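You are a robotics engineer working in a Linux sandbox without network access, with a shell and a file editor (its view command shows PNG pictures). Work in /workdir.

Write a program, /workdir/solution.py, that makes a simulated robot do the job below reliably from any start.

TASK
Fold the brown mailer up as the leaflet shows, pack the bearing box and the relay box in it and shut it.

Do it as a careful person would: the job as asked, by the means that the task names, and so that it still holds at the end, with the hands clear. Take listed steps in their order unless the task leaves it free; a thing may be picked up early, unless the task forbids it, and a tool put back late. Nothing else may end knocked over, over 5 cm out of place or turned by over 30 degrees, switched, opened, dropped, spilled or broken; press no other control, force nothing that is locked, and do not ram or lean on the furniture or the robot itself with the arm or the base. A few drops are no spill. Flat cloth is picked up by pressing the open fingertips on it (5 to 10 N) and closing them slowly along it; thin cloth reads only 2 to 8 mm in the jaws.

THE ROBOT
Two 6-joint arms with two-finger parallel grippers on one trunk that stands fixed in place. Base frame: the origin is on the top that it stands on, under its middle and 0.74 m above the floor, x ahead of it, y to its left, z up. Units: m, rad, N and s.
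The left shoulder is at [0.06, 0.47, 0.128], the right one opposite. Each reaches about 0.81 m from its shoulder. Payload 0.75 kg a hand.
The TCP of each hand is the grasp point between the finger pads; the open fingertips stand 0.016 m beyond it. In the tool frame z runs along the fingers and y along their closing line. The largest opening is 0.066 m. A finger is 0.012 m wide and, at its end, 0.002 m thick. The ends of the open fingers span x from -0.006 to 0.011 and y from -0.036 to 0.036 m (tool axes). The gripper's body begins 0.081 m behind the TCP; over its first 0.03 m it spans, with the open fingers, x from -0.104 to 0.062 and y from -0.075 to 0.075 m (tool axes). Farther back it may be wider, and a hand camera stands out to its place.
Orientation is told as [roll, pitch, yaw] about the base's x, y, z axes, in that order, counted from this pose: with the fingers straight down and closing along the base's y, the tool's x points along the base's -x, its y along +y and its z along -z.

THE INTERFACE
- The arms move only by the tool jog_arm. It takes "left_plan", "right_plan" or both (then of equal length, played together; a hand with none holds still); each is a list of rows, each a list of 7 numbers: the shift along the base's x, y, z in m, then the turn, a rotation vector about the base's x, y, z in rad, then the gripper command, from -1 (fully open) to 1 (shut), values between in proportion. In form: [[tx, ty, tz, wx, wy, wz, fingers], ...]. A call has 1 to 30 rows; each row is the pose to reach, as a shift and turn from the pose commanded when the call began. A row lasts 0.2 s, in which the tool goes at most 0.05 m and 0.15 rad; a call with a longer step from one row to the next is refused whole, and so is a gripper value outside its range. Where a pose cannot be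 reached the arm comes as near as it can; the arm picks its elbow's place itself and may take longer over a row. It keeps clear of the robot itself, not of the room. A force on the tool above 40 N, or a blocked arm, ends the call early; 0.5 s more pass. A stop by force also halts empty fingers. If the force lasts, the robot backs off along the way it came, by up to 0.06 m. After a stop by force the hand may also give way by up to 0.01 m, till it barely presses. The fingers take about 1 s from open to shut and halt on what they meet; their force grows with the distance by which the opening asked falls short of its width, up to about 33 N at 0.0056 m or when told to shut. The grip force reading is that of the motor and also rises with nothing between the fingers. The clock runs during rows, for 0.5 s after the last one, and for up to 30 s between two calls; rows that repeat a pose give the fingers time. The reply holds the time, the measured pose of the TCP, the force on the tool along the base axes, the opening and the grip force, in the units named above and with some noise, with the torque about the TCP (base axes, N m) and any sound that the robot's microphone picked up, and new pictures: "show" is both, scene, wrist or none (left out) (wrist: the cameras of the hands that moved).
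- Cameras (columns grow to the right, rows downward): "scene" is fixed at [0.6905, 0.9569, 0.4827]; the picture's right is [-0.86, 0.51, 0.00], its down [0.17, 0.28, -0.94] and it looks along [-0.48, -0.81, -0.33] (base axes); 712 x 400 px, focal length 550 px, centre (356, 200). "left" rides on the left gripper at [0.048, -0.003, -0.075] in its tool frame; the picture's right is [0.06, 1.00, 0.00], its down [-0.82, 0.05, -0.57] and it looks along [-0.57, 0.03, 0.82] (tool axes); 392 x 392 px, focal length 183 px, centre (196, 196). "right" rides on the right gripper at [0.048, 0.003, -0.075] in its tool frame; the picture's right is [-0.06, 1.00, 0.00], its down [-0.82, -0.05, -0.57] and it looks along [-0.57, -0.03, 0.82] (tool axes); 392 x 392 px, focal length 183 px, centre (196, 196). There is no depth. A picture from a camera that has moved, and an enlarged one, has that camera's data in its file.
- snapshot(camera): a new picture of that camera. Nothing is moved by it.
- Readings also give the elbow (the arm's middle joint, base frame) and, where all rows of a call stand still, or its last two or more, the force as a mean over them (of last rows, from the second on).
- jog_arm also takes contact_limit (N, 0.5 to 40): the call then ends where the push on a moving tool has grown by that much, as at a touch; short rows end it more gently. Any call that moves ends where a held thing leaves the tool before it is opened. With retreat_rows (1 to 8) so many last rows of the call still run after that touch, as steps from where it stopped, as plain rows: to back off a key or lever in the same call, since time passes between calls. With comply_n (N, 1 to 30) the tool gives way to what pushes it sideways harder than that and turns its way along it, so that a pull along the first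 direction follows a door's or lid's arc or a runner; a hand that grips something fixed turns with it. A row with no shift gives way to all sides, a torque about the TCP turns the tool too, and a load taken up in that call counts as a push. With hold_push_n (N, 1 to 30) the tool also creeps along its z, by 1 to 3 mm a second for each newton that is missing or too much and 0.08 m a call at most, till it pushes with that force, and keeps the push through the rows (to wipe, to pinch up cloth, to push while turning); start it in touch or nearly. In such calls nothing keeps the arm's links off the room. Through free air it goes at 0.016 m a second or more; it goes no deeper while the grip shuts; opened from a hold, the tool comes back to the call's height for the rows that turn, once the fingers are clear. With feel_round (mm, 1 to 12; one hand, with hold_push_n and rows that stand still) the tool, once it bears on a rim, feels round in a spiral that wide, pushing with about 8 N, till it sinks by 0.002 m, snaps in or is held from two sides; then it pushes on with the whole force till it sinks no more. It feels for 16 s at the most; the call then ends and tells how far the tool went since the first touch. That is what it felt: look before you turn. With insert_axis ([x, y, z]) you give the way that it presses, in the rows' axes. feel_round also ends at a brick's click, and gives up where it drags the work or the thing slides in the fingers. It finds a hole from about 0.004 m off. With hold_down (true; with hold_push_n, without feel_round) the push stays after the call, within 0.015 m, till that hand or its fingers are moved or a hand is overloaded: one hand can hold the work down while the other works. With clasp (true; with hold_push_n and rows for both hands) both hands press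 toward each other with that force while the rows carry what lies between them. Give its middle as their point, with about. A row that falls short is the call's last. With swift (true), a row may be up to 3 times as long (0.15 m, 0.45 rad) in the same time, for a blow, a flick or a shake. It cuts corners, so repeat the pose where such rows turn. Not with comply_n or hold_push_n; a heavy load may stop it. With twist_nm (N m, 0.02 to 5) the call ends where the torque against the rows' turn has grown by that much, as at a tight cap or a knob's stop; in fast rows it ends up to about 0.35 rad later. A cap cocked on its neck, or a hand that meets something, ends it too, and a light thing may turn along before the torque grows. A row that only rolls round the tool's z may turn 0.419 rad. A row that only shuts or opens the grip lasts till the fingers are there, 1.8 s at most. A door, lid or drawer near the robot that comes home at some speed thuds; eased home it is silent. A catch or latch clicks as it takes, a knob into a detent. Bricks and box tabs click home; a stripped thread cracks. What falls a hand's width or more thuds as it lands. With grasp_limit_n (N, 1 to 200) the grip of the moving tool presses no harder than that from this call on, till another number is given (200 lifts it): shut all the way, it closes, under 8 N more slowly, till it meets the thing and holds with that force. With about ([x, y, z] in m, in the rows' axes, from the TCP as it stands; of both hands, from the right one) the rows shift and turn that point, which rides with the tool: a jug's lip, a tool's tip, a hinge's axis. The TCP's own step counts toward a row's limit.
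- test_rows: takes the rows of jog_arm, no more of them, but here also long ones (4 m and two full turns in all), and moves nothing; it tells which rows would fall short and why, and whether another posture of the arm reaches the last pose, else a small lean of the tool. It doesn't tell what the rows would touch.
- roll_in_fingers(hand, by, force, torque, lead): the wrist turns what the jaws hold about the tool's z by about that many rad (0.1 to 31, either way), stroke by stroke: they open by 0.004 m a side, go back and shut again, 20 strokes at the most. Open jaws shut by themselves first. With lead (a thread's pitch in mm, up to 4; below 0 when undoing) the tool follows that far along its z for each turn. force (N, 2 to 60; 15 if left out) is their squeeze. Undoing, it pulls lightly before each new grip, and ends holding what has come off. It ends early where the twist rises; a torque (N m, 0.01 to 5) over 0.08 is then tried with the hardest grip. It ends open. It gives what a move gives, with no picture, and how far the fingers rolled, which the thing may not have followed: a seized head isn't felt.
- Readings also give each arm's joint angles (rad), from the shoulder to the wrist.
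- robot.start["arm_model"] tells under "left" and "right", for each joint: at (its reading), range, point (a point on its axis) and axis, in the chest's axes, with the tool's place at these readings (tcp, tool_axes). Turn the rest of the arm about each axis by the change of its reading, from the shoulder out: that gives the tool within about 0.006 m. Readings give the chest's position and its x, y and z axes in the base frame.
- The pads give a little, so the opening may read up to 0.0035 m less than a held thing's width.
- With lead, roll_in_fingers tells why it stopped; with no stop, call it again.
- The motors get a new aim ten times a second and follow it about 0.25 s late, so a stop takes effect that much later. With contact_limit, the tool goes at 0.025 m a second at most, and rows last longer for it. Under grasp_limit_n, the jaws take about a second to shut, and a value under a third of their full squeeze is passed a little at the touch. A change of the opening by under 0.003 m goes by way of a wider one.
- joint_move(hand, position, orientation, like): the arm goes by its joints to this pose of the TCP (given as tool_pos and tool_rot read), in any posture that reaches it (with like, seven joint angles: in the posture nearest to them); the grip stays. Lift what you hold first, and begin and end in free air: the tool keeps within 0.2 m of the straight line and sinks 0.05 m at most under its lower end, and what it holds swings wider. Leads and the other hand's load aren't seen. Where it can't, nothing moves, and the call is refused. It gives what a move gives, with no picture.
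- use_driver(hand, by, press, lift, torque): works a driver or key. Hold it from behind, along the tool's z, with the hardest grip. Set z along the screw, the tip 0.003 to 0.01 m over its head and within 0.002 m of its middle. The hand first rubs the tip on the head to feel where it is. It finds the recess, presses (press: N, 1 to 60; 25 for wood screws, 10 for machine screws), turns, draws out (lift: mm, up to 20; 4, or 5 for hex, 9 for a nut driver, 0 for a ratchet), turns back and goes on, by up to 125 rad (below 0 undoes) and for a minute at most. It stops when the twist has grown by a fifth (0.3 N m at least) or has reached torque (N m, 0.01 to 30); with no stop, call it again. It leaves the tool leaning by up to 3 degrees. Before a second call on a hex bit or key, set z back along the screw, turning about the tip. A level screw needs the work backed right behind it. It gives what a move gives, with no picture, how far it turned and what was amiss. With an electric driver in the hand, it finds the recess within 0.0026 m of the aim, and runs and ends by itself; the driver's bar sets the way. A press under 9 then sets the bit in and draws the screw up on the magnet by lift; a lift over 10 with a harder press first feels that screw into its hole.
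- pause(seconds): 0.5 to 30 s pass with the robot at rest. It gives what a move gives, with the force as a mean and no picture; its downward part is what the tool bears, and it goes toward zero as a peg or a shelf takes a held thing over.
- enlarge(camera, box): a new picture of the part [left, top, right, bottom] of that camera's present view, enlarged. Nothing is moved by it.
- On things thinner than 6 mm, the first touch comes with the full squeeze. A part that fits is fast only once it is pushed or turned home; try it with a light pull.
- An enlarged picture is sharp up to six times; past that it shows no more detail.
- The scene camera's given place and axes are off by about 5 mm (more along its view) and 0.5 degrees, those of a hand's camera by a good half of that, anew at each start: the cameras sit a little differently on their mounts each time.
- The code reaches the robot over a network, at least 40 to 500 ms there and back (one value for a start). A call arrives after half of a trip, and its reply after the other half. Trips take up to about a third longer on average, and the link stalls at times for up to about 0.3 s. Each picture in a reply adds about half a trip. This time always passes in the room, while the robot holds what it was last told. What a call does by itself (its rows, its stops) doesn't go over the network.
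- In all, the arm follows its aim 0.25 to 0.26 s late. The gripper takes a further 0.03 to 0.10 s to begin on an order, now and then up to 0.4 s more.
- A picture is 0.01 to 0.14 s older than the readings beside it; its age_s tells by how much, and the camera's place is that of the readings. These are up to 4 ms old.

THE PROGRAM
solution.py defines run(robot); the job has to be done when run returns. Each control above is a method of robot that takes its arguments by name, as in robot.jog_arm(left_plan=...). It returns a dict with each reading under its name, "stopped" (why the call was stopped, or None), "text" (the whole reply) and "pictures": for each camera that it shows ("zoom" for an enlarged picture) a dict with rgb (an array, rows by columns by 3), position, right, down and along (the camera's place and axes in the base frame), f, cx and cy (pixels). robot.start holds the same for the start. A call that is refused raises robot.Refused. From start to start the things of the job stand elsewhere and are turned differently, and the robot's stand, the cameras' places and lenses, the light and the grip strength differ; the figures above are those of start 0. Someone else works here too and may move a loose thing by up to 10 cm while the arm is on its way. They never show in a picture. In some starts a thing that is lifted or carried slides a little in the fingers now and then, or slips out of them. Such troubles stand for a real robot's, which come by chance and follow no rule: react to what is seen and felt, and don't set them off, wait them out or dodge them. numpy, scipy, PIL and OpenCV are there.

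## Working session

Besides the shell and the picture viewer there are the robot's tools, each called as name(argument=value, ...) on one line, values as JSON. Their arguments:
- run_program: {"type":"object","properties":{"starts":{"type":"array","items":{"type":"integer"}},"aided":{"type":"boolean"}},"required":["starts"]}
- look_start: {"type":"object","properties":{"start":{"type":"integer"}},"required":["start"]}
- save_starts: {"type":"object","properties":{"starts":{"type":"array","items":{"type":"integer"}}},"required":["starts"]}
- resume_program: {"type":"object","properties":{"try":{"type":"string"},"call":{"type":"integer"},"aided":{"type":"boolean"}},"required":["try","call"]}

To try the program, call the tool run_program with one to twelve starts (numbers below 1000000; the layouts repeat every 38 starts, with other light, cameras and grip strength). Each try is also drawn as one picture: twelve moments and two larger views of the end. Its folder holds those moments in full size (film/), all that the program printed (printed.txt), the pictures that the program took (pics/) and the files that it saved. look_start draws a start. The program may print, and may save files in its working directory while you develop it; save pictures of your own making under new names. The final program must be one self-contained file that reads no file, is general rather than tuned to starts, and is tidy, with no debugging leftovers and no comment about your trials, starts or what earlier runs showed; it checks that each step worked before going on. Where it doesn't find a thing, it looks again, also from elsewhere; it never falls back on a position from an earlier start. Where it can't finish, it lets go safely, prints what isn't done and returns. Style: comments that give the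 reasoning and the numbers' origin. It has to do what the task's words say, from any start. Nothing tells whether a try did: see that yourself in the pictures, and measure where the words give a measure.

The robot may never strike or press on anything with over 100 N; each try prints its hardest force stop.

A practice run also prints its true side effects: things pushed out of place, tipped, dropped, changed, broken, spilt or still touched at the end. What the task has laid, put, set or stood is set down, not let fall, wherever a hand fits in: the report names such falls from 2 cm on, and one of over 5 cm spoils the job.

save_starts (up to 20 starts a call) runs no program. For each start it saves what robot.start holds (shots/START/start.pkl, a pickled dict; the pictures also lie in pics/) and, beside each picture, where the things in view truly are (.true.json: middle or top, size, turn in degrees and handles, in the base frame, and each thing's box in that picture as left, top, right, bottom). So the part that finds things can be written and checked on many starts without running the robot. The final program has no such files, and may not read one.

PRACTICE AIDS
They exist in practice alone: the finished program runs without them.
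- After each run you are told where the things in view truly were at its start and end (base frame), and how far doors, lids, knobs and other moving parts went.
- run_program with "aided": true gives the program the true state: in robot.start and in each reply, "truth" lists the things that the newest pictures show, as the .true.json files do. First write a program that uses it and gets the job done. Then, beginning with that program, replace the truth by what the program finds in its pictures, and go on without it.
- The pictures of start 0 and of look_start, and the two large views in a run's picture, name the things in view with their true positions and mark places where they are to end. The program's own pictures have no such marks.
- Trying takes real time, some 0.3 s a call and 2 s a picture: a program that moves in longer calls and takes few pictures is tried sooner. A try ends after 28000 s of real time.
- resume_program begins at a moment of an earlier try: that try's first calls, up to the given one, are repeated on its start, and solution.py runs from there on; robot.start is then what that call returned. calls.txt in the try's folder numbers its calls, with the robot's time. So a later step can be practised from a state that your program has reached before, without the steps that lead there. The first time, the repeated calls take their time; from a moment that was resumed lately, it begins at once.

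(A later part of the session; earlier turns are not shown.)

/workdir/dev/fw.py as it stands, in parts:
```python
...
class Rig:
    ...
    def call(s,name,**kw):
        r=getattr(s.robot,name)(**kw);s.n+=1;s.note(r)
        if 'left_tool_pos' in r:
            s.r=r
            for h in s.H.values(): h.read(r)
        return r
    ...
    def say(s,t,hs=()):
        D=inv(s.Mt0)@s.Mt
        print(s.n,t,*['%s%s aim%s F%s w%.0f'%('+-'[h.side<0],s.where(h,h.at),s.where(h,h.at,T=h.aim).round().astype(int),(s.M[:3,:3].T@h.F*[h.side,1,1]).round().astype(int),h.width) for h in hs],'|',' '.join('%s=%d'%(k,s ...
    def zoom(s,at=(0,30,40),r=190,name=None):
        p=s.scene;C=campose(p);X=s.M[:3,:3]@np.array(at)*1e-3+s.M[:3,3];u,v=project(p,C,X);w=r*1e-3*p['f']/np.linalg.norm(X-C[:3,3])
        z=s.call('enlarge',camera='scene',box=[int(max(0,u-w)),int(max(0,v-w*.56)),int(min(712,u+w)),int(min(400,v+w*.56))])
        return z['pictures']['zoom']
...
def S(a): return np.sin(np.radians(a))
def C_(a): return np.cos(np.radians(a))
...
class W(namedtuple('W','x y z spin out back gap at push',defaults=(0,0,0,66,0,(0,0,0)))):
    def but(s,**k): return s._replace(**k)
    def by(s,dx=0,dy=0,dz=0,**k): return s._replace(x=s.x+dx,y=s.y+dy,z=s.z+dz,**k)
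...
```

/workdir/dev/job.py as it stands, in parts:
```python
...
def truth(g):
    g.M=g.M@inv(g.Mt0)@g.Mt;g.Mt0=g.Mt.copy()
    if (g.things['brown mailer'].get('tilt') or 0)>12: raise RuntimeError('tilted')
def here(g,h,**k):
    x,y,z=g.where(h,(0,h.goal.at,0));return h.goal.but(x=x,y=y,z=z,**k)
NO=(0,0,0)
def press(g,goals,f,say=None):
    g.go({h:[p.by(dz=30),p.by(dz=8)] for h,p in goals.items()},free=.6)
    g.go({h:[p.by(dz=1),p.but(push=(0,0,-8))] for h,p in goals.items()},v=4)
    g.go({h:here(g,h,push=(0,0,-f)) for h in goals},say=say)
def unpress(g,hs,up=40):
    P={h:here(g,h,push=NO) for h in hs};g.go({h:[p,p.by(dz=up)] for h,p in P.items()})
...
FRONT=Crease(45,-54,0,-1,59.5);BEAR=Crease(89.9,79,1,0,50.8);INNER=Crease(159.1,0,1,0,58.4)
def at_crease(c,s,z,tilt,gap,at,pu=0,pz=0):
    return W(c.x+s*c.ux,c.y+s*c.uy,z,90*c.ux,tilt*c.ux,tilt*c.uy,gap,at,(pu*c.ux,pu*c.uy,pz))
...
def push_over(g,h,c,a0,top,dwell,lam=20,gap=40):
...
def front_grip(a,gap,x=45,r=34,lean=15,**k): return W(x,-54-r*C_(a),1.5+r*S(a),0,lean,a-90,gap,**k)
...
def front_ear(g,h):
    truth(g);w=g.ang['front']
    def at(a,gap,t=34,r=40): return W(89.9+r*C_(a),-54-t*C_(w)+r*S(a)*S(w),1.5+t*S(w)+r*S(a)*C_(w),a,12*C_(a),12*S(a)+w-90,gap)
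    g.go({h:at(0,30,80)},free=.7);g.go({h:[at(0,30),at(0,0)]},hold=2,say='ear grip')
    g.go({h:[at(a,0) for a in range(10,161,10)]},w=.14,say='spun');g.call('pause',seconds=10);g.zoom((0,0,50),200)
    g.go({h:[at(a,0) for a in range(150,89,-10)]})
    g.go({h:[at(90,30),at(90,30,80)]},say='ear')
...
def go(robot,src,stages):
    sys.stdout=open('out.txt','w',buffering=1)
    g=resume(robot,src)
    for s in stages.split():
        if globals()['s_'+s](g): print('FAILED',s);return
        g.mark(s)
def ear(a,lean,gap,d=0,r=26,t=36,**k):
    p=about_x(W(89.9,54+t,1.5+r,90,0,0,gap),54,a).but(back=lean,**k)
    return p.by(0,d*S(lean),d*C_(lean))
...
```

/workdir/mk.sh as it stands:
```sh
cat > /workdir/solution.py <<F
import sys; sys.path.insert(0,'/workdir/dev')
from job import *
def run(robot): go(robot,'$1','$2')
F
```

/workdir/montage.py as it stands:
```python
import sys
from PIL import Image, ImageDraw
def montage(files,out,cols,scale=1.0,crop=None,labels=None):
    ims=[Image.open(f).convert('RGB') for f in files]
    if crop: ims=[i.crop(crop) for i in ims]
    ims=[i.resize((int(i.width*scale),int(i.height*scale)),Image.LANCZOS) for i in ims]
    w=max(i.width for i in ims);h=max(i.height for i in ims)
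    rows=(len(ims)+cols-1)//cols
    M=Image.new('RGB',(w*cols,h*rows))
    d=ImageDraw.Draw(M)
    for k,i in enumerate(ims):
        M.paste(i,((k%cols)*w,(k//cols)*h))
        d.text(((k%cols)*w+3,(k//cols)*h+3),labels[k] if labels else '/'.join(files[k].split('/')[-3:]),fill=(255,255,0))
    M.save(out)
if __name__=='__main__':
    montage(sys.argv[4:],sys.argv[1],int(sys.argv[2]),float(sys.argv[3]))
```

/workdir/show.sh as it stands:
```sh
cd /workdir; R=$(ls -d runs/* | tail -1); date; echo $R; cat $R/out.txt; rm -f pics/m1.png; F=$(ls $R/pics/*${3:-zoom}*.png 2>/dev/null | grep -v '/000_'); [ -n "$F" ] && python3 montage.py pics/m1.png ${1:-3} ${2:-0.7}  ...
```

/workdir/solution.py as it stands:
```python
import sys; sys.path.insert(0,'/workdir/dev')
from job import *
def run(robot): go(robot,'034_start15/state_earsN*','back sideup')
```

```bash
cd /workdir && sh show.sh 3 0.7
```

```text
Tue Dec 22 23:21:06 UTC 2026
runs/035_start15
94 grip +[ 44.1 -57.7  35.2] aim[ 45 -58  35] F[-1 -1  5] w2 | bear+=94 bear-=93 fear+=90 fear-=89 front=81 | M [ 0 -1] 0 t0
95 out +[  44.6 -173.3   38.1] aim[  44 -174   36] F[10 12  0] w2 | bear+=94 bear-=93 fear+=90 fear-=89 front=81 | M [   2 -116] 0 t1
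97 grip -[91.6 89.5 27.5] aim[90 90 27] F[0 0 4] w2 | bear-=89 fear+=90 fear-=89 front=81 | M [-2 -1] 0 t1
99 raise +[ 45.7 -52.8  32.5] aim[ 42 -52  35] F[-11 -16  -3] w2 -[93.4 73.8 41.2] aim[92 73 42] F[13  9 -2] w2 | back=15 bear+=94 bear-=89 fear+=90 fear-=89 front=92 | M [ 0 -2] 3 t4
100 raise +[47.2 23.8 35.6] aim[42 33 35] F[ -8 -13  -1] w2 -[ 93.  134.1  45.1] aim[ 92 135  46] F[1 4 4] w2 | back=38 bear+=94 bear-=88 fear+=90 fear-=89 front=92 | M [ 1 73] 3 t1
101 raise +[48.2 54.3 35.2] aim[42 65 35] F[ -3 -10  -4] w2 -[ 91.7 147.6  45.8] aim[ 92 146  37] F[16 10 13] w2 | back=59 bear+=94 bear-=89 fear+=90 fear-=89 front=92 | M [  2 102] 4 t0
103 clamp -[87.9 52.7 45.7] aim[90 52 46] F[12  8 21] w2 +[ 42.8 -52.4  35.3] aim[ 43 -51  35] F[-8 -5 -1] w2 | back=58 bear+=94 bear-=92 fear+=90 fear-=89 front=91 | M [0 0] 0 t0
104 off +[168.6 -19.4  80.4] aim[170 -20  80] F[-8 -5 -3] w66 | back=58 bear+=94 bear-=92 fear+=90 fear-=89 | M [ 0 -1] -1 t0
MARK back 106 235.2
110 pinch +[157.8 -15.    4. ] aim[156 -15   4] F[ 8  2 23] w63 | back=58 bear+=94 bear-=92 fear+=90 fear-=89 | M [0 0] 0 t0
111 roll +[155.8 -16.3  10. ] aim[156 -15   4] F[24  9 26] w60 | back=58 bear+=94 bear-=93 fear+=123 fear-=89 inner+=41 top+=6 | M [ 0 -1] 0 t0
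MARK sideup 114 246.6
```

View /workdir/pics/m1.png

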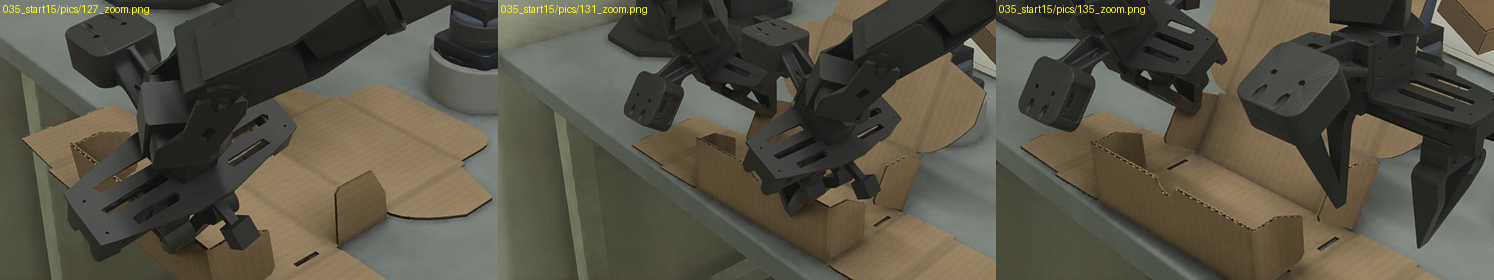

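```bash
cd /workdir && cat >> dev/job.py <<'F'
def s_clamp(g):
    B=g.N;truth(g)
    g.go({B:[ear(a,-30,0,push=(0,-5,-14)) for a in(65,75,85,92)]},v=5,say='crank')
    g.go({B:here(g,B,push=(0,0,-18))},say='clamp');truth(g)
def s_scoop(g):
    h=g.P;truth(g);c=INNER._replace(y=-5);a0=18;lam=14;d=13;bk=-12
    x0,z0=c.x+c.L*C_(a0),1.5+c.L*S(a0);R=np.hypot(x0-93.3,z0-1.5);b0=np.degrees(np.arctan2(z0-1.5,x0-93.3))
    def at(b,R,f=0): return W(93.3+R*C_(b)+1.5-d*S(lam),c.y,1.5+R*S(b)-d*C_(lam),90,lam,bk,40,20,(-f*C_(b),0,0))
    p=at(b0,R)
    g.go({h:p.by(12,0,30)},free=.7);g.go({h:p.by(12,0,0)},say='beside')
    g.go({h:[at(b0,R,2),at(15,R-4,2),at(25,R-6,2)]},v=6,say='arc')
    g.go({h:[at(b,R-7,2) for b in(35,45,55)]},v=8,say='arc');g.zoom((100,0,60),170)
    g.go({h:[at(b,R-7) for b in(65,75,85,95)]},v=10,say='arc')
    def tip(S_,r=45): return W(93.3-3-r*S(S_)+1.5*C_(S_),c.y,60.5+5*C_(S_/2)+r*C_(S_)+1.5*S(S_),90,lam,bk,40,20)
    g.go({h:[tip(s) for s in(30,45)]},v=10,say='over')
    g.go({h:[tip(s) for s in(60,75,90)]},v=10,say='over');g.zoom((100,0,60),170)
    g.call('pause',seconds=8)
    g.go({h:[tip(60),tip(30),at(85,R-7),at(75,R-7),at(65,R-7),at(60,R+30)]},say='off');g.zoom((100,0,60),170)
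F
sh mk.sh '035_start15/state_sideup*' 'clamp scoop'
```

```text
(no output)
```

resume_program(try="035_start15", call=114, aided=true)

```text
start 15: the program ran to its end; ended at 277 s after 16 calls; force stops 0; side effects: spares mailer left back ear is still touched; picture: runs/036_start15/film.png
truly, at the start (base frame, m): brown mailer middle [0.168, -0.023, 0.002], turned 90.0 degrees; bearing box middle [0.031, -0.185, 0.008], turned 96.0 degrees; brown mailer inside top [0.164, -0.023, 0.003], turned 90.0 degrees; relay box middle [0.049, 0.185, 0.009], turned -166.0 degrees; brown mailer right front ear middle [0.25, 0.09, 0.002], turned to -0.0 degrees (shut 90.0, open 0.0); brown mailer front wall middle [0.251, -0.023, 0.002], turned to 0.0 degrees (shut 90.0, open 0.0); brown mailer left front ear middle [0.249, -0.137, 0.002], turned to -0.0 degrees (shut 90.0, open 0.0); brown mailer right outer wall middle [0.168, 0.1, 0.002], turned to -0.0 degrees (shut 90.0, open 0.0); brown mailer right wall top middle [0.168, 0.133, 0.002], turned to 0.0 degrees (shut 90.0, open 0.0); brown mailer left inner wall middle [0.167, -0.211, 0.002], turned to 0.0 degrees (shut 90.0, open 0.0); brown mailer right inner wall middle [0.168, 0.165, 0.002], turned to 0.0 degrees (shut 90.0, open 0.0); brown mailer left wall top middle [0.167, -0.179, 0.002], turned to 0.0 degrees (shut 90.0, open 0.0); brown mailer left outer wall middle [0.167, -0.146, 0.002], turned to -0.0 degrees (shut 90.0, open 0.0); brown mailer right back ear middle [0.086, 0.091, 0.002], turned to 0.0 degrees (shut 90.0, open 0.0); brown mailer back wall middle [0.084, -0.023, 0.002], turned to -0.0 degrees (shut 90.0, open 0.0); brown mailer left back ear middle [0.085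, -0.137, 0.002], turned to 0.0 degrees (shut 90.0, open 0.0)
truly, at the end (base frame, m): brown mailer middle [0.24, 0.009, 0.002], turned 95.0 degrees; brown mailer inside top [0.236, 0.008, 0.003], turned 95.0 degrees; relay box middle [0.049, 0.185, 0.009], turned -166.0 degrees; brown mailer left back ear middle [0.219, -0.083, 0.029], turned to 91.0 degrees (shut 90.0, open 0.0); brown mailer left front ear middle [0.282, -0.078, 0.033], turned to 89.3 degrees (shut 90.0, open 0.0); brown mailer left outer wall middle [0.251, -0.114, 0.002], turned to 0.3 degrees (shut 90.0, open 0.0); brown mailer left lid wing middle [0.196, -0.099, 0.113], turned to 1.1 degrees (shut 90.0, open 0.0); brown mailer left wall top middle [0.254, -0.146, 0.002], turned to -0.6 degrees (shut 90.0, open 0.0); brown mailer right lid wing middle [0.176, 0.107, 0.113], turned to -3.9 degrees (shut 90.0, open 0.0); brown mailer right wall top middle [0.231, 0.103, 0.064], turned to 7.4 degrees (shut 90.0, open 0.0); brown mailer back wall middle [0.187, 0.004, 0.031], turned to 92.3 degrees (shut 90.0, open 0.0); brown mailer right inner wall middle [0.234, 0.074, 0.072], turned to 74.6 degrees (shut 90.0, open 0.0); brown mailer left inner wall middle [0.257, -0.179, 0.002], turned to 0.6 degrees (shut 90.0, open 0.0); brown mailer front wall middle [0.298, 0.014, 0.03], turned to 82.2 degrees (shut 90.0, open 0.0); brown mailer lid middle [0.187, 0.004, 0.113], turned to -4.3 degrees (shut 90.0, open 0.0); brown mailer right outer wall middle [0.231, 0.103, 0.031], turned to 88.3 degrees (shut 90.0, open 0.0)
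truly, parts that move: brown mailer right front ear turns from 90 (shut) to 0 (open) degrees: -0 at the start, -0 to 133.7 on the way, 93.4 at the end; brown mailer front wall turns from 90 (shut) to 0 (open) degrees: 0 at the start, 0 to 92.6 on the way, 82.2 at the end; brown mailer left front ear turns from 90 (shut) to 0 (open) degrees: -0 at the start, -0 to 89.4 on the way, 89.3 at the end; brown mailer right outer wall turns from 90 (shut) to 0 (open) degrees: -0 at the start, -0.1 to 88.3 on the way, 88.3 at the end; brown mailer right wall top turns from 90 (shut) to 0 (open) degrees: 0 at the start, -0.7 to 12.6 on the way, 7.4 at the end; brown mailer left inner wall turns from 90 (shut) to 0 (open) degrees: 0 at the start, 0 to 0.6 on the way, 0.6 at the end; brown mailer right inner wall turns from 90 (shut) to 0 (open) degrees: 0 at the start, 0 to 87.6 on the way, 74.6 at the end; brown mailer left wall top turns from 90 (shut) to 0 (open) degrees: 0 at the start, -0.7 to 0 on the way, -0.6 at the end
```

```bash
cd /workdir && sh show.sh 3 0.7
```

```text
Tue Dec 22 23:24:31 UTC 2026
runs/036_start15
115 crank -[90.  17.6 32.2] aim[90 27 37] F[11 12 13] w2 | back=92 bear+=94 bear-=87 fear+=93 fear-=89 inner+=18 | M [ 1 -6] 1 t0
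116 clamp -[89.4 17.3 31.9] aim[90 18 32] F[16 12 22] w2 | back=92 bear+=94 bear-=88 fear+=93 fear-=89 inner+=18 | M [ 1 -6] 1 t0
MARK clamp 117 250.7
119 beside +[224.5  -5.1   8.3] aim[225  -5   7] F[-2 -3  6] w40 | back=92 bear-=88 fear-=89 front=82 inner+=18 | M [0 0] 0 t0
120 arc +[196.8  -5.   37.9] aim[197  -5  38] F[ 1  1 -9] w40 | back=92 bear+=94 bear-=88 fear+=93 fear-=89 inner+=33 outer+=5 top+=7 | M [0 0] 0 t0
121 arc +[158.1  -4.7  82.6] aim[158  -5  84] F[10  6 -3] w40 | back=92 bear+=94 bear-=88 fear+=93 fear-=89 inner+=36 outer+=33 top+=10 | M [0 0] 0 t0
123 arc +[ 83.9  -5.6 104. ] aim[ 82  -5 104] F[12  5 -3] w40 | back=92 bear-=88 fear+=93 fear-=89 inner+=36 outer+=78 top+=9 wing+=-3 | M [0 0] 0 t0
124 over +[61.6 -5.9 98. ] aim[60 -5 98] F[14  4  0] w40 | back=92 bear-=88 fear+=93 fear-=89 inner+=45 lid=-4 outer+=86 top+=12 wing+=-5 | M [0 0] 0 t0
125 over +[45.3 -6.8 68.1] aim[45 -5 66] F[0 0 6] w39 | back=92 bear-=90 fear+=93 fear-=89 front=82 inner+=83 lid=-4 outer+=88 top+=12 | M [ 0 -1] 0 t0
128 off +[167.3  -5.2 119.3] aim[168  -5 121] F[-10  -7   0] w40 | back=92 bear-=91 fear-=89 front=82 inner+=75 lid=-4 top+=7 wing+=-3 | M [ 1 -1] 0 t0
MARK scoop 130 277.1
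```

View /workdir/pics/m1.png

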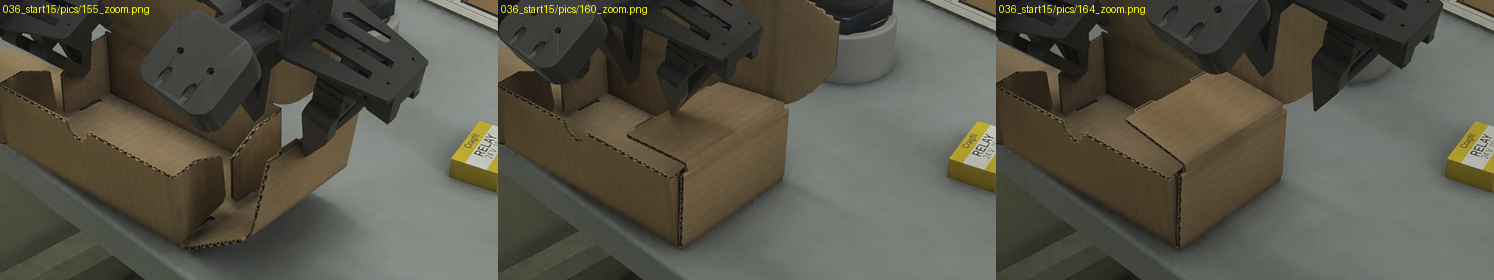

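```bash
cd /workdir && cat >> dev/job.py <<'F'
def s_roll(g,h=None):
    h=h or g.P;truth(g);bk=-22
    def at(x,z,tilt,gap=None): return W(x,-3,z,90,tilt,bk,(97-x)/C_(tilt) if gap is None else gap,-((97-x)/C_(tilt) if gap is None else gap)/2)
    g.go({h:[at(150,120,14,40),at(145,88,14,40)]},free=.6)
    g.go({h:[at(55,85,14,52),at(50,68,14,50)]},v=10,say='in')
    g.go({h:[at(52,50,10),at(60,35,5)]},v=5,say='down');g.zoom((70,0,40),130)
    g.go({h:[at(72,27,0),at(80,25,0)]},v=3,say='down');g.zoom((70,0,40),130)
    g.go({h:W(90,-3,25,90,0,bk,0)},hold=4,say='squeeze');g.zoom((70,0,40),130)
F
sh mk.sh '036_start15/state_scoop*' 'roll'
```

```text
(no output)
```

resume_program(try="036_start15", call=130, aided=true)

```text
start 15: the program ran to its end; ended at 290 s after 9 calls; force stops 0; side effects: spares mailer left back ear is still touched; spares mailer right side is still touched; spares mailer right inner is still touched; picture: runs/037_start15/film.png
truly, at the start (base frame, m): brown mailer middle [0.168, -0.023, 0.002], turned 90.0 degrees; bearing box middle [0.031, -0.185, 0.008], turned 96.0 degrees; brown mailer inside top [0.164, -0.023, 0.003], turned 90.0 degrees; relay box middle [0.049, 0.185, 0.009], turned -166.0 degrees; brown mailer right front ear middle [0.25, 0.09, 0.002], turned to -0.0 degrees (shut 90.0, open 0.0); brown mailer front wall middle [0.251, -0.023, 0.002], turned to 0.0 degrees (shut 90.0, open 0.0); brown mailer left front ear middle [0.249, -0.137, 0.002], turned to -0.0 degrees (shut 90.0, open 0.0); brown mailer right outer wall middle [0.168, 0.1, 0.002], turned to -0.0 degrees (shut 90.0, open 0.0); brown mailer right wall top middle [0.168, 0.133, 0.002], turned to 0.0 degrees (shut 90.0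, open 0.0); brown mailer left inner wall middle [0.167, -0.211, 0.002], turned to 0.0 degrees (shut 90.0, open 0.0); brown mailer right inner wall middle [0.168, 0.165, 0.002], turned to 0.0 degrees (shut 90.0, open 0.0); brown mailer left wall top middle [0.167, -0.179, 0.002], turned to 0.0 degrees (shut 90.0, open 0.0); brown mailer left outer wall middle [0.167, -0.146, 0.002], turned to -0.0 degrees (shut 90.0, open 0.0); brown mailer right back ear middle [0.086, 0.091, 0.002], turned to 0.0 degrees (shut 90.0, open 0.0); brown mailer back wall middle [0.084, -0.023, 0.002], turned to -0.0 degrees (shut 90.0, open 0.0); brown mailer left back ear middle [0.085, -0.137, 0.002], turned to 0.0 degrees (shut 90.0, open 0.0)
truly, at the end (base frame, m): brown mailer middle [0.241, 0.009, 0.002], turned 95.0 degrees; brown mailer inside top [0.237, 0.008, 0.003], turned 95.0 degrees; relay box middle [0.049, 0.185, 0.009], turned -166.0 degrees; brown mailer right inner wall middle [0.234, 0.094, 0.036], turned to 125.9 degrees (shut 90.0, open 0.0); brown mailer right outer wall middle [0.233, 0.102, 0.031], turned to 90.5 degrees (shut 90.0, open 0.0); brown mailer left back ear middle [0.219, -0.083, 0.029], turned to 91.6 degrees (shut 90.0, open 0.0); brown mailer right wall top middle [0.234, 0.099, 0.063], turned to 48.4 degrees (shut 90.0, open 0.0); brown mailer right front ear middle [0.267, 0.101, 0.032], turned to 89.9 degrees (shut 90.0, open 0.0); brown mailer left front ear middle [0.282, -0.078, 0.032], turned to 89.3 degrees (shut 90.0, open 0.0); brown mailer left outer wall middle [0.251, -0.114, 0.002], turned to 0.3 degrees (shut 90.0, open 0.0); brown mailer left lid wing middle [0.197, -0.099, 0.113], turned to 1.1 degrees (shut 90.0, open 0.0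); brown mailer left wall top middle [0.254, -0.147, 0.002], turned to -0.6 degrees (shut 90.0, open 0.0); brown mailer right lid wing middle [0.179, 0.108, 0.113], turned to -3.0 degrees (shut 90.0, open 0.0); brown mailer back wall middle [0.188, 0.004, 0.031], turned to 91.6 degrees (shut 90.0, open 0.0); brown mailer front wall middle [0.299, 0.014, 0.031], turned to 82.8 degrees (shut 90.0, open 0.0); brown mailer left inner wall middle [0.257, -0.179, 0.002], turned to 0.6 degrees (shut 90.0, open 0.0)
truly, parts that move: brown mailer right front ear turns from 90 (shut) to 0 (open) degrees: -0 at the start, -0 to 93.5 on the way, 89.9 at the end; brown mailer front wall turns from 90 (shut) to 0 (open) degrees: 0 at the start, 0 to 82.8 on the way, 82.8 at the end; brown mailer left front ear turns from 90 (shut) to 0 (open) degrees: -0 at the start, -0 to 89.4 on the way, 89.3 at the end; brown mailer right outer wall turns from 90 (shut) to 0 (open) degrees: -0 at the start, -0 to 90.6 on the way, 90.5 at the end; brown mailer right wall top turns from 90 (shut) to 0 (open) degrees: 0 at the start, 0 to 48.4 on the way, 48.4 at the end; brown mailer left inner wall turns from 90 (shut) to 0 (open) degrees: 0 at the start, 0 to 0.6 on the way, 0.6 at the end; brown mailer right inner wall turns from 90 (shut) to 0 (open) degrees: 0 at the start, 0 to 132 on the way, 125.9 at the end; brown mailer left wall top turns from 90 (shut) to 0 (open) degrees: 0 at the start, -0.6 to 0 on the way, -0.6 at the end
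```

```bash
cd /workdir && sh show.sh 3 0.7
```

```text
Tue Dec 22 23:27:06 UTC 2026
runs/037_start15
132 in +[51.6 -1.8 71.2] aim[50 -3 68] F[5 3 6] w49 | back=92 bear+=94 bear-=91 fear+=93 fear-=89 front=82 inner+=85 lid=-4 outer+=88 top+=7 wing+=-3 | M [0 0] 0 t0
133 down +[58.6 -2.2 38.8] aim[60 -3 35] F[9 7 2] w37 | back=91 bear+=97 bear-=91 fear+=93 fear-=89 front=82 inner+=124 outer+=90 top+=9 wing+=-3 | M [0 0] 0 t0
135 down +[77.2 -2.4 34.8] aim[80 -3 25] F[-5 -2  6] w19 | back=91 bear+=92 bear-=91 fear+=89 fear-=89 front=82 inner+=132 outer+=90 top+=26 | M [ 0 -1] 0 t0
137 squeeze +[88.5 -2.5 33.6] aim[90 -3 25] F[-5 -2  5] w13 | back=91 bear+=90 bear-=91 fear+=89 fear-=89 front=82 inner+=127 outer+=90 top+=42 wing+=-3 | M [ 0 -1] 0 t0
MARK roll 139 289.6
```

View /workdir/pics/m1.png

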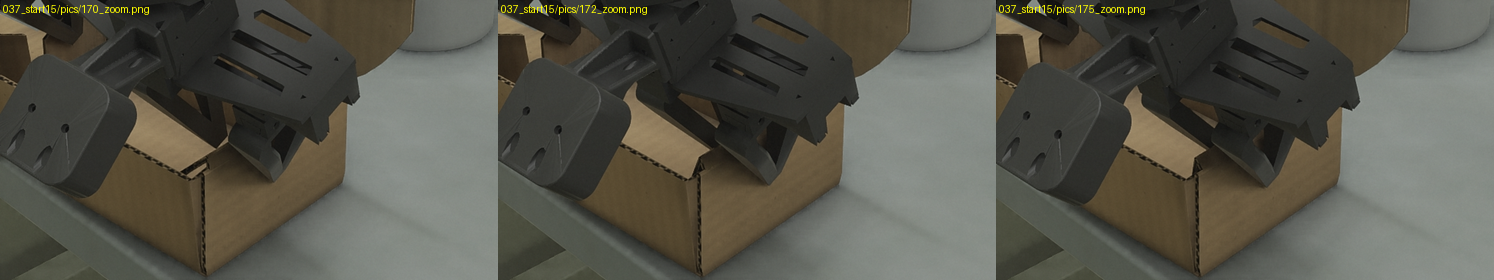

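```bash
cd /workdir && cat >> dev/job.py <<'F'
def s_seat(g,h=None):
    h=h or g.P;bk=-22
    g.go({h:here(g,h)},hold=5,say='light',grasp_limit_n=12)
    g.go({h:h.goal.by(dz=-3,push=(0,0,-20))},hold=3,say='slide')
    g.go({h:here(g,h,push=NO)},say='relax',grasp_limit_n=200)
    for i in range(2):
        g.go({h:[W(85,-3,35,90,0,bk,30),W(85,-3,80,90,0,bk,30),W(89,-3,80,90,0,bk,0)]},say='off');g.zoom((70,0,40),130)
        g.go({h:[W(88,-3,68,90,0,bk,0),W(88,-3,63,90,0,bk,0,0,(0,0,-18))]},v=3,hold=15,say='press top');g.zoom((70,0,40),130)
        g.go({h:[W(88,-3,66,90,0,bk,0),W(88,-3,75,90,0,bk,0),W(80,-3,75,90,8,bk,40)]},say='off')
        g.go({h:[W(79,-3,40,90,5,bk,38),W(84,-3,28,90,0,bk,28),W(90,-3,28,90,0,bk,0)]},v=5,hold=4,say='squeeze')
    g.go({h:[W(88,-3,30,90,0,bk,30),W(88,-3,90,90,0,bk,30),W(150,-3,110,90,0,bk,30)]},say='off');g.zoom((70,0,40),130)
F
sh mk.sh '037_start15/state_roll*' 'seat'
```

```text
(no output)
```

resume_program(try="037_start15", call=139, aided=true)

```text
start 15: the program ran to its end; ended at 326 s after 18 calls; force stops 0; side effects: spares mailer left back ear is still touched; picture: runs/038_start15/film.png
truly, at the start (base frame, m): brown mailer middle [0.168, -0.023, 0.002], turned 90.0 degrees; bearing box middle [0.031, -0.185, 0.008], turned 96.0 degrees; brown mailer inside top [0.164, -0.023, 0.003], turned 90.0 degrees; relay box middle [0.049, 0.185, 0.009], turned -166.0 degrees; brown mailer right front ear middle [0.25, 0.09, 0.002], turned to -0.0 degrees (shut 90.0, open 0.0); brown mailer front wall middle [0.251, -0.023, 0.002], turned to 0.0 degrees (shut 90.0, open 0.0); brown mailer left front ear middle [0.249, -0.137, 0.002], turned to -0.0 degrees (shut 90.0, open 0.0); brown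 mailer right outer wall middle [0.168, 0.1, 0.002], turned to -0.0 degrees (shut 90.0, open 0.0); brown mailer right wall top middle [0.168, 0.133, 0.002], turned to 0.0 degrees (shut 90.0, open 0.0); brown mailer left inner wall middle [0.167, -0.211, 0.002], turned to 0.0 degrees (shut 90.0, open 0.0); brown mailer right inner wall middle [0.168, 0.165, 0.002], turned to 0.0 degrees (shut 90.0, open 0.0); brown mailer left wall top middle [0.167, -0.179, 0.002], turned to 0.0 degrees (shut 90.0, open 0.0); brown mailer left outer wall middle [0.167, -0.146, 0.002], turned to -0.0 degrees (shut 90.0, open 0.0); brown mailer right back ear middle [0.086, 0.091, 0.002], turned to 0.0 degrees (shut 90.0, open 0.0); brown mailer back wall middle [0.084, -0.023, 0.002], turned to -0.0 degrees (shut 90.0, open 0.0); brown mailer left back ear middle [0.085, -0.137, 0.002], turned to 0.0 degrees (shut 90.0, open 0.0)
truly, at the end (base frame, m): brown mailer middle [0.245, 0.009, 0.002], turned 93.0 degrees; brown mailer inside top [0.241, 0.008, 0.003], turned 93.0 degrees; relay box middle [0.049, 0.185, 0.009], turned -166.0 degrees; brown mailer left back ear middle [0.22, -0.082, 0.029], turned to 92.3 degrees (shut 90.0, open 0.0); brown mailer left front ear middle [0.283, -0.08, 0.032], turned to 89.3 degrees (shut 90.0, open 0.0); brown mailer left outer wall middle [0.251, -0.114, 0.002], turned to 0.8 degrees (shut 90.0, open 0.0); brown mailer right lid wing middle [0.186, 0.109, 0.113], turned to -2.4 degrees (shut 90.0, open 0.0); brown mailer left lid wing middle [0.199, -0.097, 0.113], turned to 1.0 degrees (shut 90.0, open 0.0); brown mailer left wall top middle [0.253, -0.147, 0.002], turned to -0.6 degrees (shut 90.0, open 0.0); brown mailer right wall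 top middle [0.24, 0.099, 0.062], turned to 57.5 degrees (shut 90.0, open 0.0); brown mailer back wall middle [0.192, 0.006, 0.031], turned to 91.6 degrees (shut 90.0, open 0.0); brown mailer right outer wall middle [0.24, 0.102, 0.031], turned to 89.6 degrees (shut 90.0, open 0.0); brown mailer left inner wall middle [0.255, -0.179, 0.003], turned to 0.5 degrees (shut 90.0, open 0.0); brown mailer right front ear middle [0.274, 0.1, 0.032], turned to 90.0 degrees (shut 90.0, open 0.0); brown mailer right inner wall middle [0.241, 0.082, 0.039], turned to 93.1 degrees (shut 90.0, open 0.0); brown mailer front wall middle [0.302, 0.012, 0.031], turned to 82.8 degrees (shut 90.0, open 0.0)
truly, parts that move: brown mailer right front ear turns from 90 (shut) to 0 (open) degrees: -0 at the start, -0 to 93.4 on the way, 90 at the end; brown mailer front wall turns from 90 (shut) to 0 (open) degrees: 0 at the start, 0 to 82.9 on the way, 82.8 at the end; brown mailer left front ear turns from 90 (shut) to 0 (open) degrees: -0 at the start, -0 to 89.3 on the way, 89.3 at the end; brown mailer right outer wall turns from 90 (shut) to 0 (open) degrees: -0 at the start, -0 to 90.6 on the way, 89.6 at the end; brown mailer right wall top turns from 90 (shut) to 0 (open) degrees: 0 at the start, 0 to 73.5 on the way, 57.5 at the end; brown mailer left inner wall turns from 90 (shut) to 0 (open) degrees: 0 at the start, 0 to 0.6 on the way, 0.5 at the end; brown mailer right inner wall turns from 90 (shut) to 0 (open) degrees: 0 at the start, 0 to 132 on the way, 93.1 at the end; brown mailer left wall top turns from 90 (shut) to 0 (open) degrees: 0 at the start, -0.6 to 0 on the way, -0.6 at the end
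```

```bash
cd /workdir && sh show.sh 3 0.7
```

```text
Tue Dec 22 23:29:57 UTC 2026
runs/038_start15
140 light +[90.5 -3.1 36.4] aim[90 -3 33] F[-1  0 -6] w10 | back=91 bear-=91 fear+=90 fear-=89 front=82 inner+=122 outer+=90 top+=54 | M [ 0 -1] 0 t1
141 slide +[91.2 -5.2 21.9] aim[90 -3 30] F[-4 -2 16] w9 | back=91 bear-=91 fear+=90 fear-=89 front=82 inner+=120 outer+=90 top+=59 | M [ 0 -2] -1 t0
142 relax +[91.2 -5.1 21.8] aim[91 -5 22] F[-2 -1  2] w8 | back=91 bear-=91 fear+=89 fear-=89 front=82 inner+=119 outer+=90 top+=59 | M [ 0 -2] -1 t0
143 off +[89.7 -4.  78.2] aim[89 -3 80] F[-14  -9  -1] w0 | back=91 bear-=91 fear+=90 fear-=89 inner+=102 outer+=89 top+=45 | M [ 0 -2] -1 t0
145 press top +[87.2 -3.3 66.1] aim[88 -3 63] F[ 3  0 29] w0 | back=91 bear-=91 fear+=89 fear-=89 front=82 inner+=89 outer+=89 top+=71 | M [ 0 -2] -1 t0
147 off +[80.3 -3.5 74.2] aim[80 -3 75] F[-13  -8  -1] w39 | back=91 bear-=91 fear+=89 fear-=89 inner+=84 outer+=89 top+=58 | M [ 0 -3] -1 t0
148 squeeze +[90.8 -5.8 31.2] aim[90 -3 28] F[-10  -7   3] w8 | back=91 bear-=92 fear+=90 fear-=89 front=82 inner+=120 outer+=90 top+=58 | M [ 0 -4] -1 t0
149 off +[89.5 -3.5 78.6] aim[89 -3 80] F[-14  -9  -1] w0 | back=91 bear-=92 fear+=89 fear-=89 inner+=96 outer+=90 top+=57 | M [ 0 -4] -1 t0
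151 press top +[87.1 -3.3 65.6] aim[88 -3 63] F[-3 -3 31] w0 | back=91 bear-=92 fear+=89 fear-=89 inner+=85 outer+=89 top+=73 | M [ 0 -4] -1 t0
153 off +[80.7 -3.4 74.5] aim[80 -3 75] F[-14  -8  -1] w40 | back=91 bear-=92 fear+=89 fear-=89 inner+=81 outer+=88 top+=64 | M [ 0 -4] -1 t0
154 squeeze +[90.7 -5.3 32.1] aim[90 -3 28] F[-11  -7   3] w8 | back=91 bear-=92 fear+=90 fear-=89 front=82 inner+=120 outer+=90 top+=59 | M [ 0 -5] -2 t0
155 off +[148.5  -2.9 108.7] aim[150  -3 110] F[-11  -7  -1] w30 | back=91 bear-=92 fear+=90 fear-=89 front=82 inner+=95 outer+=89 top+=57 | M [ 0 -5] -2 t0
MARK seat 157 326.0
```

View /workdir/pics/m1.png

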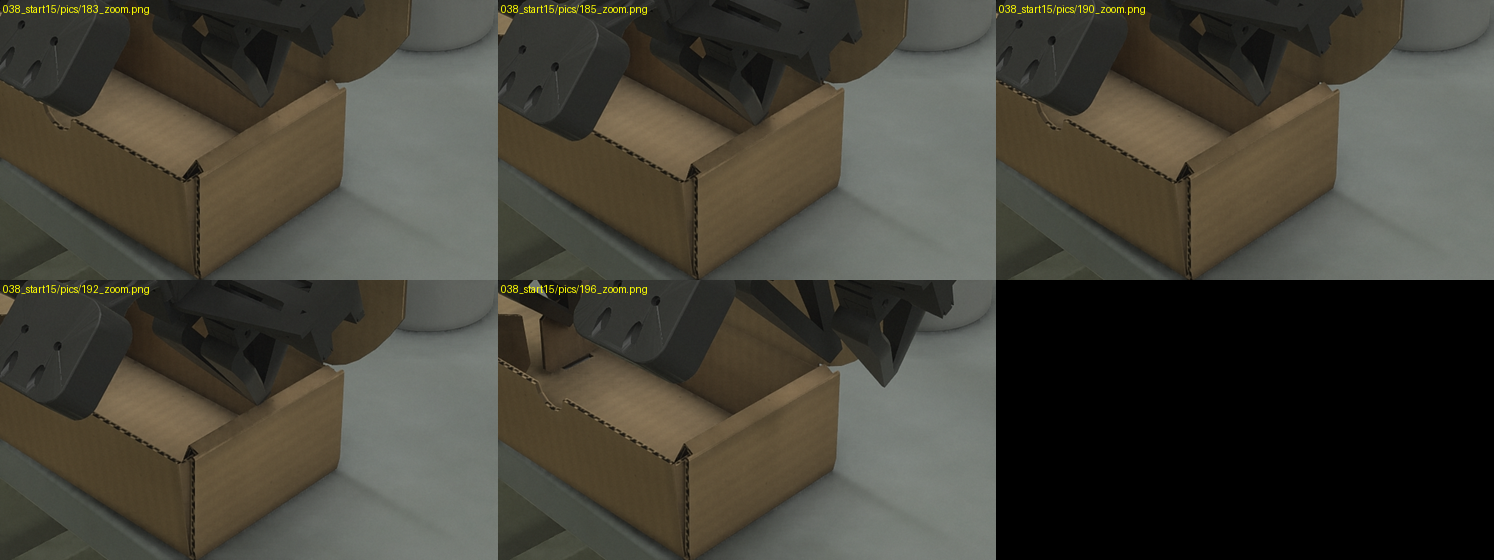

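```bash
cd /workdir && cat >> dev/job.py <<'F'
def pinch_up(g,h,c,margin=4,f=13):
    for i in range(3):
        truth(g)
        press(g,{h:at_crease(c,c.L+margin-66,4,2.3,66,-33)},20)
        s=(h.goal.x-c.x)*c.ux+(h.goal.y-c.y)*c.uy;z=h.goal.z
        g.go({h:at_crease(c,s,z,2.3,46,margin/2-33,-2,-20)},hold=3,grasp_limit_n=7)
        g.go({h:at_crease(c,s,z,-40,46,margin/2-31,0,-f)},w=.07,say='roll')
        ok=h.width>52.5
        g.go({h:h.goal.but(gap=66,at=-33)},grasp_limit_n=200)
        unpress(g,[h],30)
        if ok: return True
def front_wall(g,B,A,a0=17,lam=20,M=140):
    c=FRONT._replace(x=58);d=(c.L*S(a0)-5)/C_(lam);r=45
    def at(a,k=1):
        l=np.interp(a,[90,140],[lam,5])
        if a<=90-lam: p=at_crease(c,c.L*C_(a)+1.5-d*S(lam),1.5+c.L*S(a)-d*C_(lam),l,40,20,-k*(M/c.L*S(a)+2.5*C_(a)))
        else: p=at_crease(c,r*C_(a)+1.5*S(a),1.5+r*S(a)-1.5*C_(a),l,40,20,-k*M/r*S(a),k*M/r*C_(a))
        return p.but(out=22)
    def both(L,**k): g.go({B:L,A:[A.goal.but(push=(0,-p.push[1],-20)) for p in L]},v=50,**k)
    p=at(a0,0)
    g.go({B:p.by(0,-12,30)},free=.7);g.go({B:p.by(0,-12,0)},say='beside')
    both([p.by(0,-6),p,at(a0,.5)]+[at(a) for a in np.linspace(a0,45,5)],say='arc')
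    both([at(a) for a in np.linspace(50,105,10)],say='arc')
    both([at(a) for a in np.linspace(110,145,7)],say='over')
    both([at(150,0).but(push=(0,0,-6)),at(150,0).but(push=(0,0,-12))],hold=2,say='pressed')
    g.call('pause',seconds=15);g.say('held',[B]);g.zoom((0,0,50),200)
    p=at(80,0)
    both([at(a,(a-88)/62) for a in np.linspace(145,88,8)]+[p,p.by(0,-8),p.by(0,-8,20),p.by(0,-8,40)],say='off')
def s_front(g):
    B,A=g.P,g.N
    g.go({A:W(170,15,80,90,10,0,46),B:W(70,-50,60,0,0,0,66,-33)})
    if not pinch_up(g,B,FRONT,3,20): return True
    g.go({B:W(80,-100,70,0,22,-10,40),A:W(60,28,60,90,20,0,0)});truth(g);press(g,{A:W(60,28,4,90,20,0,0)},20,'hold')
    front_wall(g,B,A);unpress(g,[A],80)
def hold(g,h):
    g.go({h:W(125,15,80,90,10,0,0)});press(g,{h:W(125,15,4,90,10,0,0)},20,'hold')
def ears(g,B,A):
    truth(g);hold(g,A)
    g.go({B:W(150,0,80,90,0,0,66,-33)})
    if not pinch_up(g,B,INNER): return True
    if not pinch_up(g,B,BEAR): return True
    push_over(g,B,BEAR,20,172,.5);front_ear(g,B);unpress(g,[A],80)
F
sh mk.sh '034_start15/state_drag*' 'front'
```

```text
(no output)
```

resume_program(try="034_start15", call=14, aided=true)

```text
start 15: the program ran to its end; ended at 79 s after 23 calls; force stops 0; side effects: none; picture: runs/039_start15/film.png
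truly, at the start (base frame, m): brown mailer middle [0.168, -0.023, 0.002], turned 90.0 degrees; bearing box middle [0.031, -0.185, 0.008], turned 96.0 degrees; brown mailer inside top [0.164, -0.023, 0.003], turned 90.0 degrees; relay box middle [0.049, 0.185, 0.009], turned -166.0 degrees; brown mailer right front ear middle [0.25, 0.09, 0.002], turned to -0.0 degrees (shut 90.0, open 0.0); brown mailer front wall middle [0.251, -0.023, 0.002], turned to 0.0 degrees (shut 90.0, open 0.0); brown mailer left front ear middle [0.249, -0.137, 0.002], turned to -0.0 degrees (shut 90.0, open 0.0); brown mailer right outer wall middle [0.168, 0.1, 0.002], turned to -0.0 degrees (shut 90.0, open 0.0); brown mailer right wall top middle [0.168, 0.133, 0.002], turned to 0.0 degrees (shut 90.0, open 0.0); brown mailer left inner wall middle [0.167, -0.211, 0.002], turned to 0.0 degrees (shut 90.0, open 0.0); brown mailer right inner wall middle [0.168, 0.165, 0.002], turned to 0.0 degrees (shut 90.0, open 0.0); brown mailer left wall top middle [0.167, -0.179, 0.002], turned to 0.0 degrees (shut 90.0, open 0.0); brown mailer left outer wall middle [0.167, -0.146, 0.002], turned to -0.0 degrees (shut 90.0, open 0.0); brown mailer right back ear middle [0.086, 0.091, 0.002], turned to 0.0 degrees (shut 90.0, open 0.0); brown mailer back wall middle [0.084, -0.023, 0.002], turned to -0.0 degrees (shut 90.0, open 0.0); brown mailer left back ear middle [0.085, -0.137, 0.002], turned to 0.0 degrees (shut 90.0, open 0.0)
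truly, at the end (base frame, m): brown mailer middle [0.202, 0.001, 0.002], turned 97.0 degrees; bearing box middle [0.031, -0.185, 0.008], turned 96.0 degrees; brown mailer inside top [0.198, 0.001, 0.003], turned 97.0 degrees; relay box middle [0.049, 0.185, 0.009], turned -166.0 degrees; brown mailer front wall middle [0.259, 0.008, 0.031], turned to 82.9 degrees (shut 90.0, open 0.0); brown mailer right front ear middle [0.245, 0.121, 0.029], turned to -1.3 degrees (shut 90.0, open 0.0); brown mailer left outer wall middle [0.217, -0.121, 0.002], turned to 0.0 degrees (shut 90.0, open 0.0); brown mailer left back ear middle [0.134, -0.122, 0.002], turned to 0.2 degrees (shut 90.0, open 0.0); brown mailer left front ear middle [0.273, -0.104, 0.029], turned to -1.3 degrees (shut 90.0, open 0.0); brown mailer back wall middle [0.119, -0.009, 0.002], turned to 0.0 degrees (shut 90.0, open 0.0); brown mailer left wall top middle [0.221, -0.154, 0.002], turned to 1.0 degrees (shut 90.0, open 0.0); brown mailer right outer wall middle [0.186, 0.123, 0.002], turned to 0.3 degrees (shut 90.0, open 0.0); brown mailer left inner wall middle [0.225, -0.186, 0.002], turned to -0.0 degrees (shut 90.0, open 0.0); brown mailer right wall top middle [0.182, 0.156, 0.002], turned to 0.5 degrees (shut 90.0, open 0.0); brown mailer left lid wing middle [0.05, -0.122, 0.002], turned to 0.0 degrees (shut 90.0, open 0.0); brown mailer lid middle [0.038, -0.02, 0.002], turned to -0.0 degrees (shut 90.0, open 0.0)
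truly, parts that move: brown mailer right front ear turns from 90 (shut) to 0 (open) degrees: -0 at the start, -9.3 to 0.1 on the way, -1.3 at the end; brown mailer front wall turns from 90 (shut) to 0 (open) degrees: 0 at the start, 0 to 139.3 on the way, 82.9 at the end; brown mailer left front ear turns from 90 (shut) to 0 (open) degrees: -0 at the start, -9.3 to 0.1 on the way, -1.3 at the end; brown mailer right outer wall turns from 90 (shut) to 0 (open) degrees: -0 at the start, -0.1 to 0.7 on the way, 0.3 at the end; brown mailer right wall top turns from 90 (shut) to 0 (open) degrees: 0 at the start, 0 to 0.7 on the way, 0.5 at the end; brown mailer left inner wall turns from 90 (shut) to 0 (open) degrees: 0 at the start, 0 to 0 on the way, -0 at the end; brown mailer right inner wall turns from 90 (shut) to 0 (open) degrees: 0 at the start, 0 to 0 on the way, -0 at the end; brown mailer left wall top turns from 90 (shut) to 0 (open) degrees: 0 at the start, 0 to 1.1 on the way, 1 at the end
```

```bash
cd /workdir && sh show.sh 3 0.7
```

```text
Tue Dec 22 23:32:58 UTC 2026
runs/039_start15
20 roll +[ 44.5 -51.9   6.2] aim[ 45 -50   6] F[ 0 -2 27] w57 | front=43 | M [0 0] 0 t0
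26 hold -[62.2 29.7  3.5] aim[62 29  3] F[-13  -6  15] w0 | front=15 | M [-1  0] 0 t0
28 beside +[  57.3 -119.9    5.9] aim[  58 -120    6] F[-2 -2  5] w40 | front=15 | M [-2  0] 0 t0
29 arc +[ 59.8 -85.2  23. ] aim[ 58 -93  31] F[-11 -12  -7] w40 -[63.8 30.3  3.3] aim[62 29  3] F[-10   0  19] w0 | front=40 | M [-1  2] 1 t0
30 arc +[ 62.8 -48.   40.7] aim[ 58 -44  45] F[ -8 -13  -2] w41 -[63.8 32.1  3.4] aim[62 29  3] F[-8  0 19] w0 | front=77 | M [1 9] 5 t0
31 over +[ 59.2 -20.4  30.1] aim[ 58 -18  29] F[-3 -6  8] w40 -[63.9 32.1  3.4] aim[62 29  3] F[-11  -2  18] w0 | front=128 | M [1 9] 6 t0
32 pressed +[ 60.3 -20.2  24.1] aim[ 58 -16  25] F[-7 -6 16] w40 -[63.7 32.2  3.4] aim[62 29  3] F[-8 -3 16] w0 | fear+=-4 fear-=-4 front=137 | M [1 9] 6 t0
33 held +[ 60.8 -19.   22.6] aim[ 58 -16  25] F[-6 -6 15] w40 | fear+=-9 fear-=-9 front=139 | M [1 9] 6 t0
35 off +[ 58.6 -71.4  80.3] aim[ 58 -71  86] F[ 0  0 -7] w40 -[64.5 32.8  3.4] aim[62 29  3] F[-4 -1 17] w0 | front=82 | M [ 0 10] 6 t0
MARK front 37 79.2
```

```bash
cd /workdir && cat >> dev/job.py <<'F'
def s_seat2(g):
    h,A=g.P,g.N;bk=-22;truth(g)
    g.go({h:W(80,-3,80,90,8,bk,40)},free=.7)
    g.go({h:[W(79,-3,45,90,5,bk,38),W(84,-3,38,90,0,bk,28),W(90,-3,38,90,0,bk,0)]},v=5,hold=4,say='squeeze',grasp_limit_n=10)
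    p=here(g,A,push=NO)
    g.go({A:[p,p.but(gap=20),p.by(0,-20,50,gap=20),front_grip(83,30,r=85,lean=28)]},say='let go');truth(g)
    g.go({A:front_grip(83,30,r=85,lean=28)},free=.7)
    g.go({A:[front_grip(83,30,lean=28),front_grip(83,0,lean=28),front_grip(93,0,lean=28,push=(0,0,-10))]},hold=4,say='front');truth(g)
    g.go({h:here(g,h).by(dz=-3,push=(0,0,-20))},hold=3,say='slide');g.zoom((70,0,40),130)
    g.go({h:here(g,h,push=NO)},say='relax',grasp_limit_n=200)
    g.go({h:[W(85,-3,35,90,0,bk,30),W(85,-3,80,90,0,bk,30),W(89,-3,80,90,0,bk,0)]},say='off');g.zoom((70,0,40),130)
    g.go({h:[W(88,-3,68,90,0,bk,0),W(88,-3,63,90,0,bk,0,0,(0,0,-18))]},v=3,hold=5,say='press top');g.zoom((70,0,40),130)
F
sh mk.sh '038_start15/state_seat*' 'seat2'
```

```text
(no output)
```

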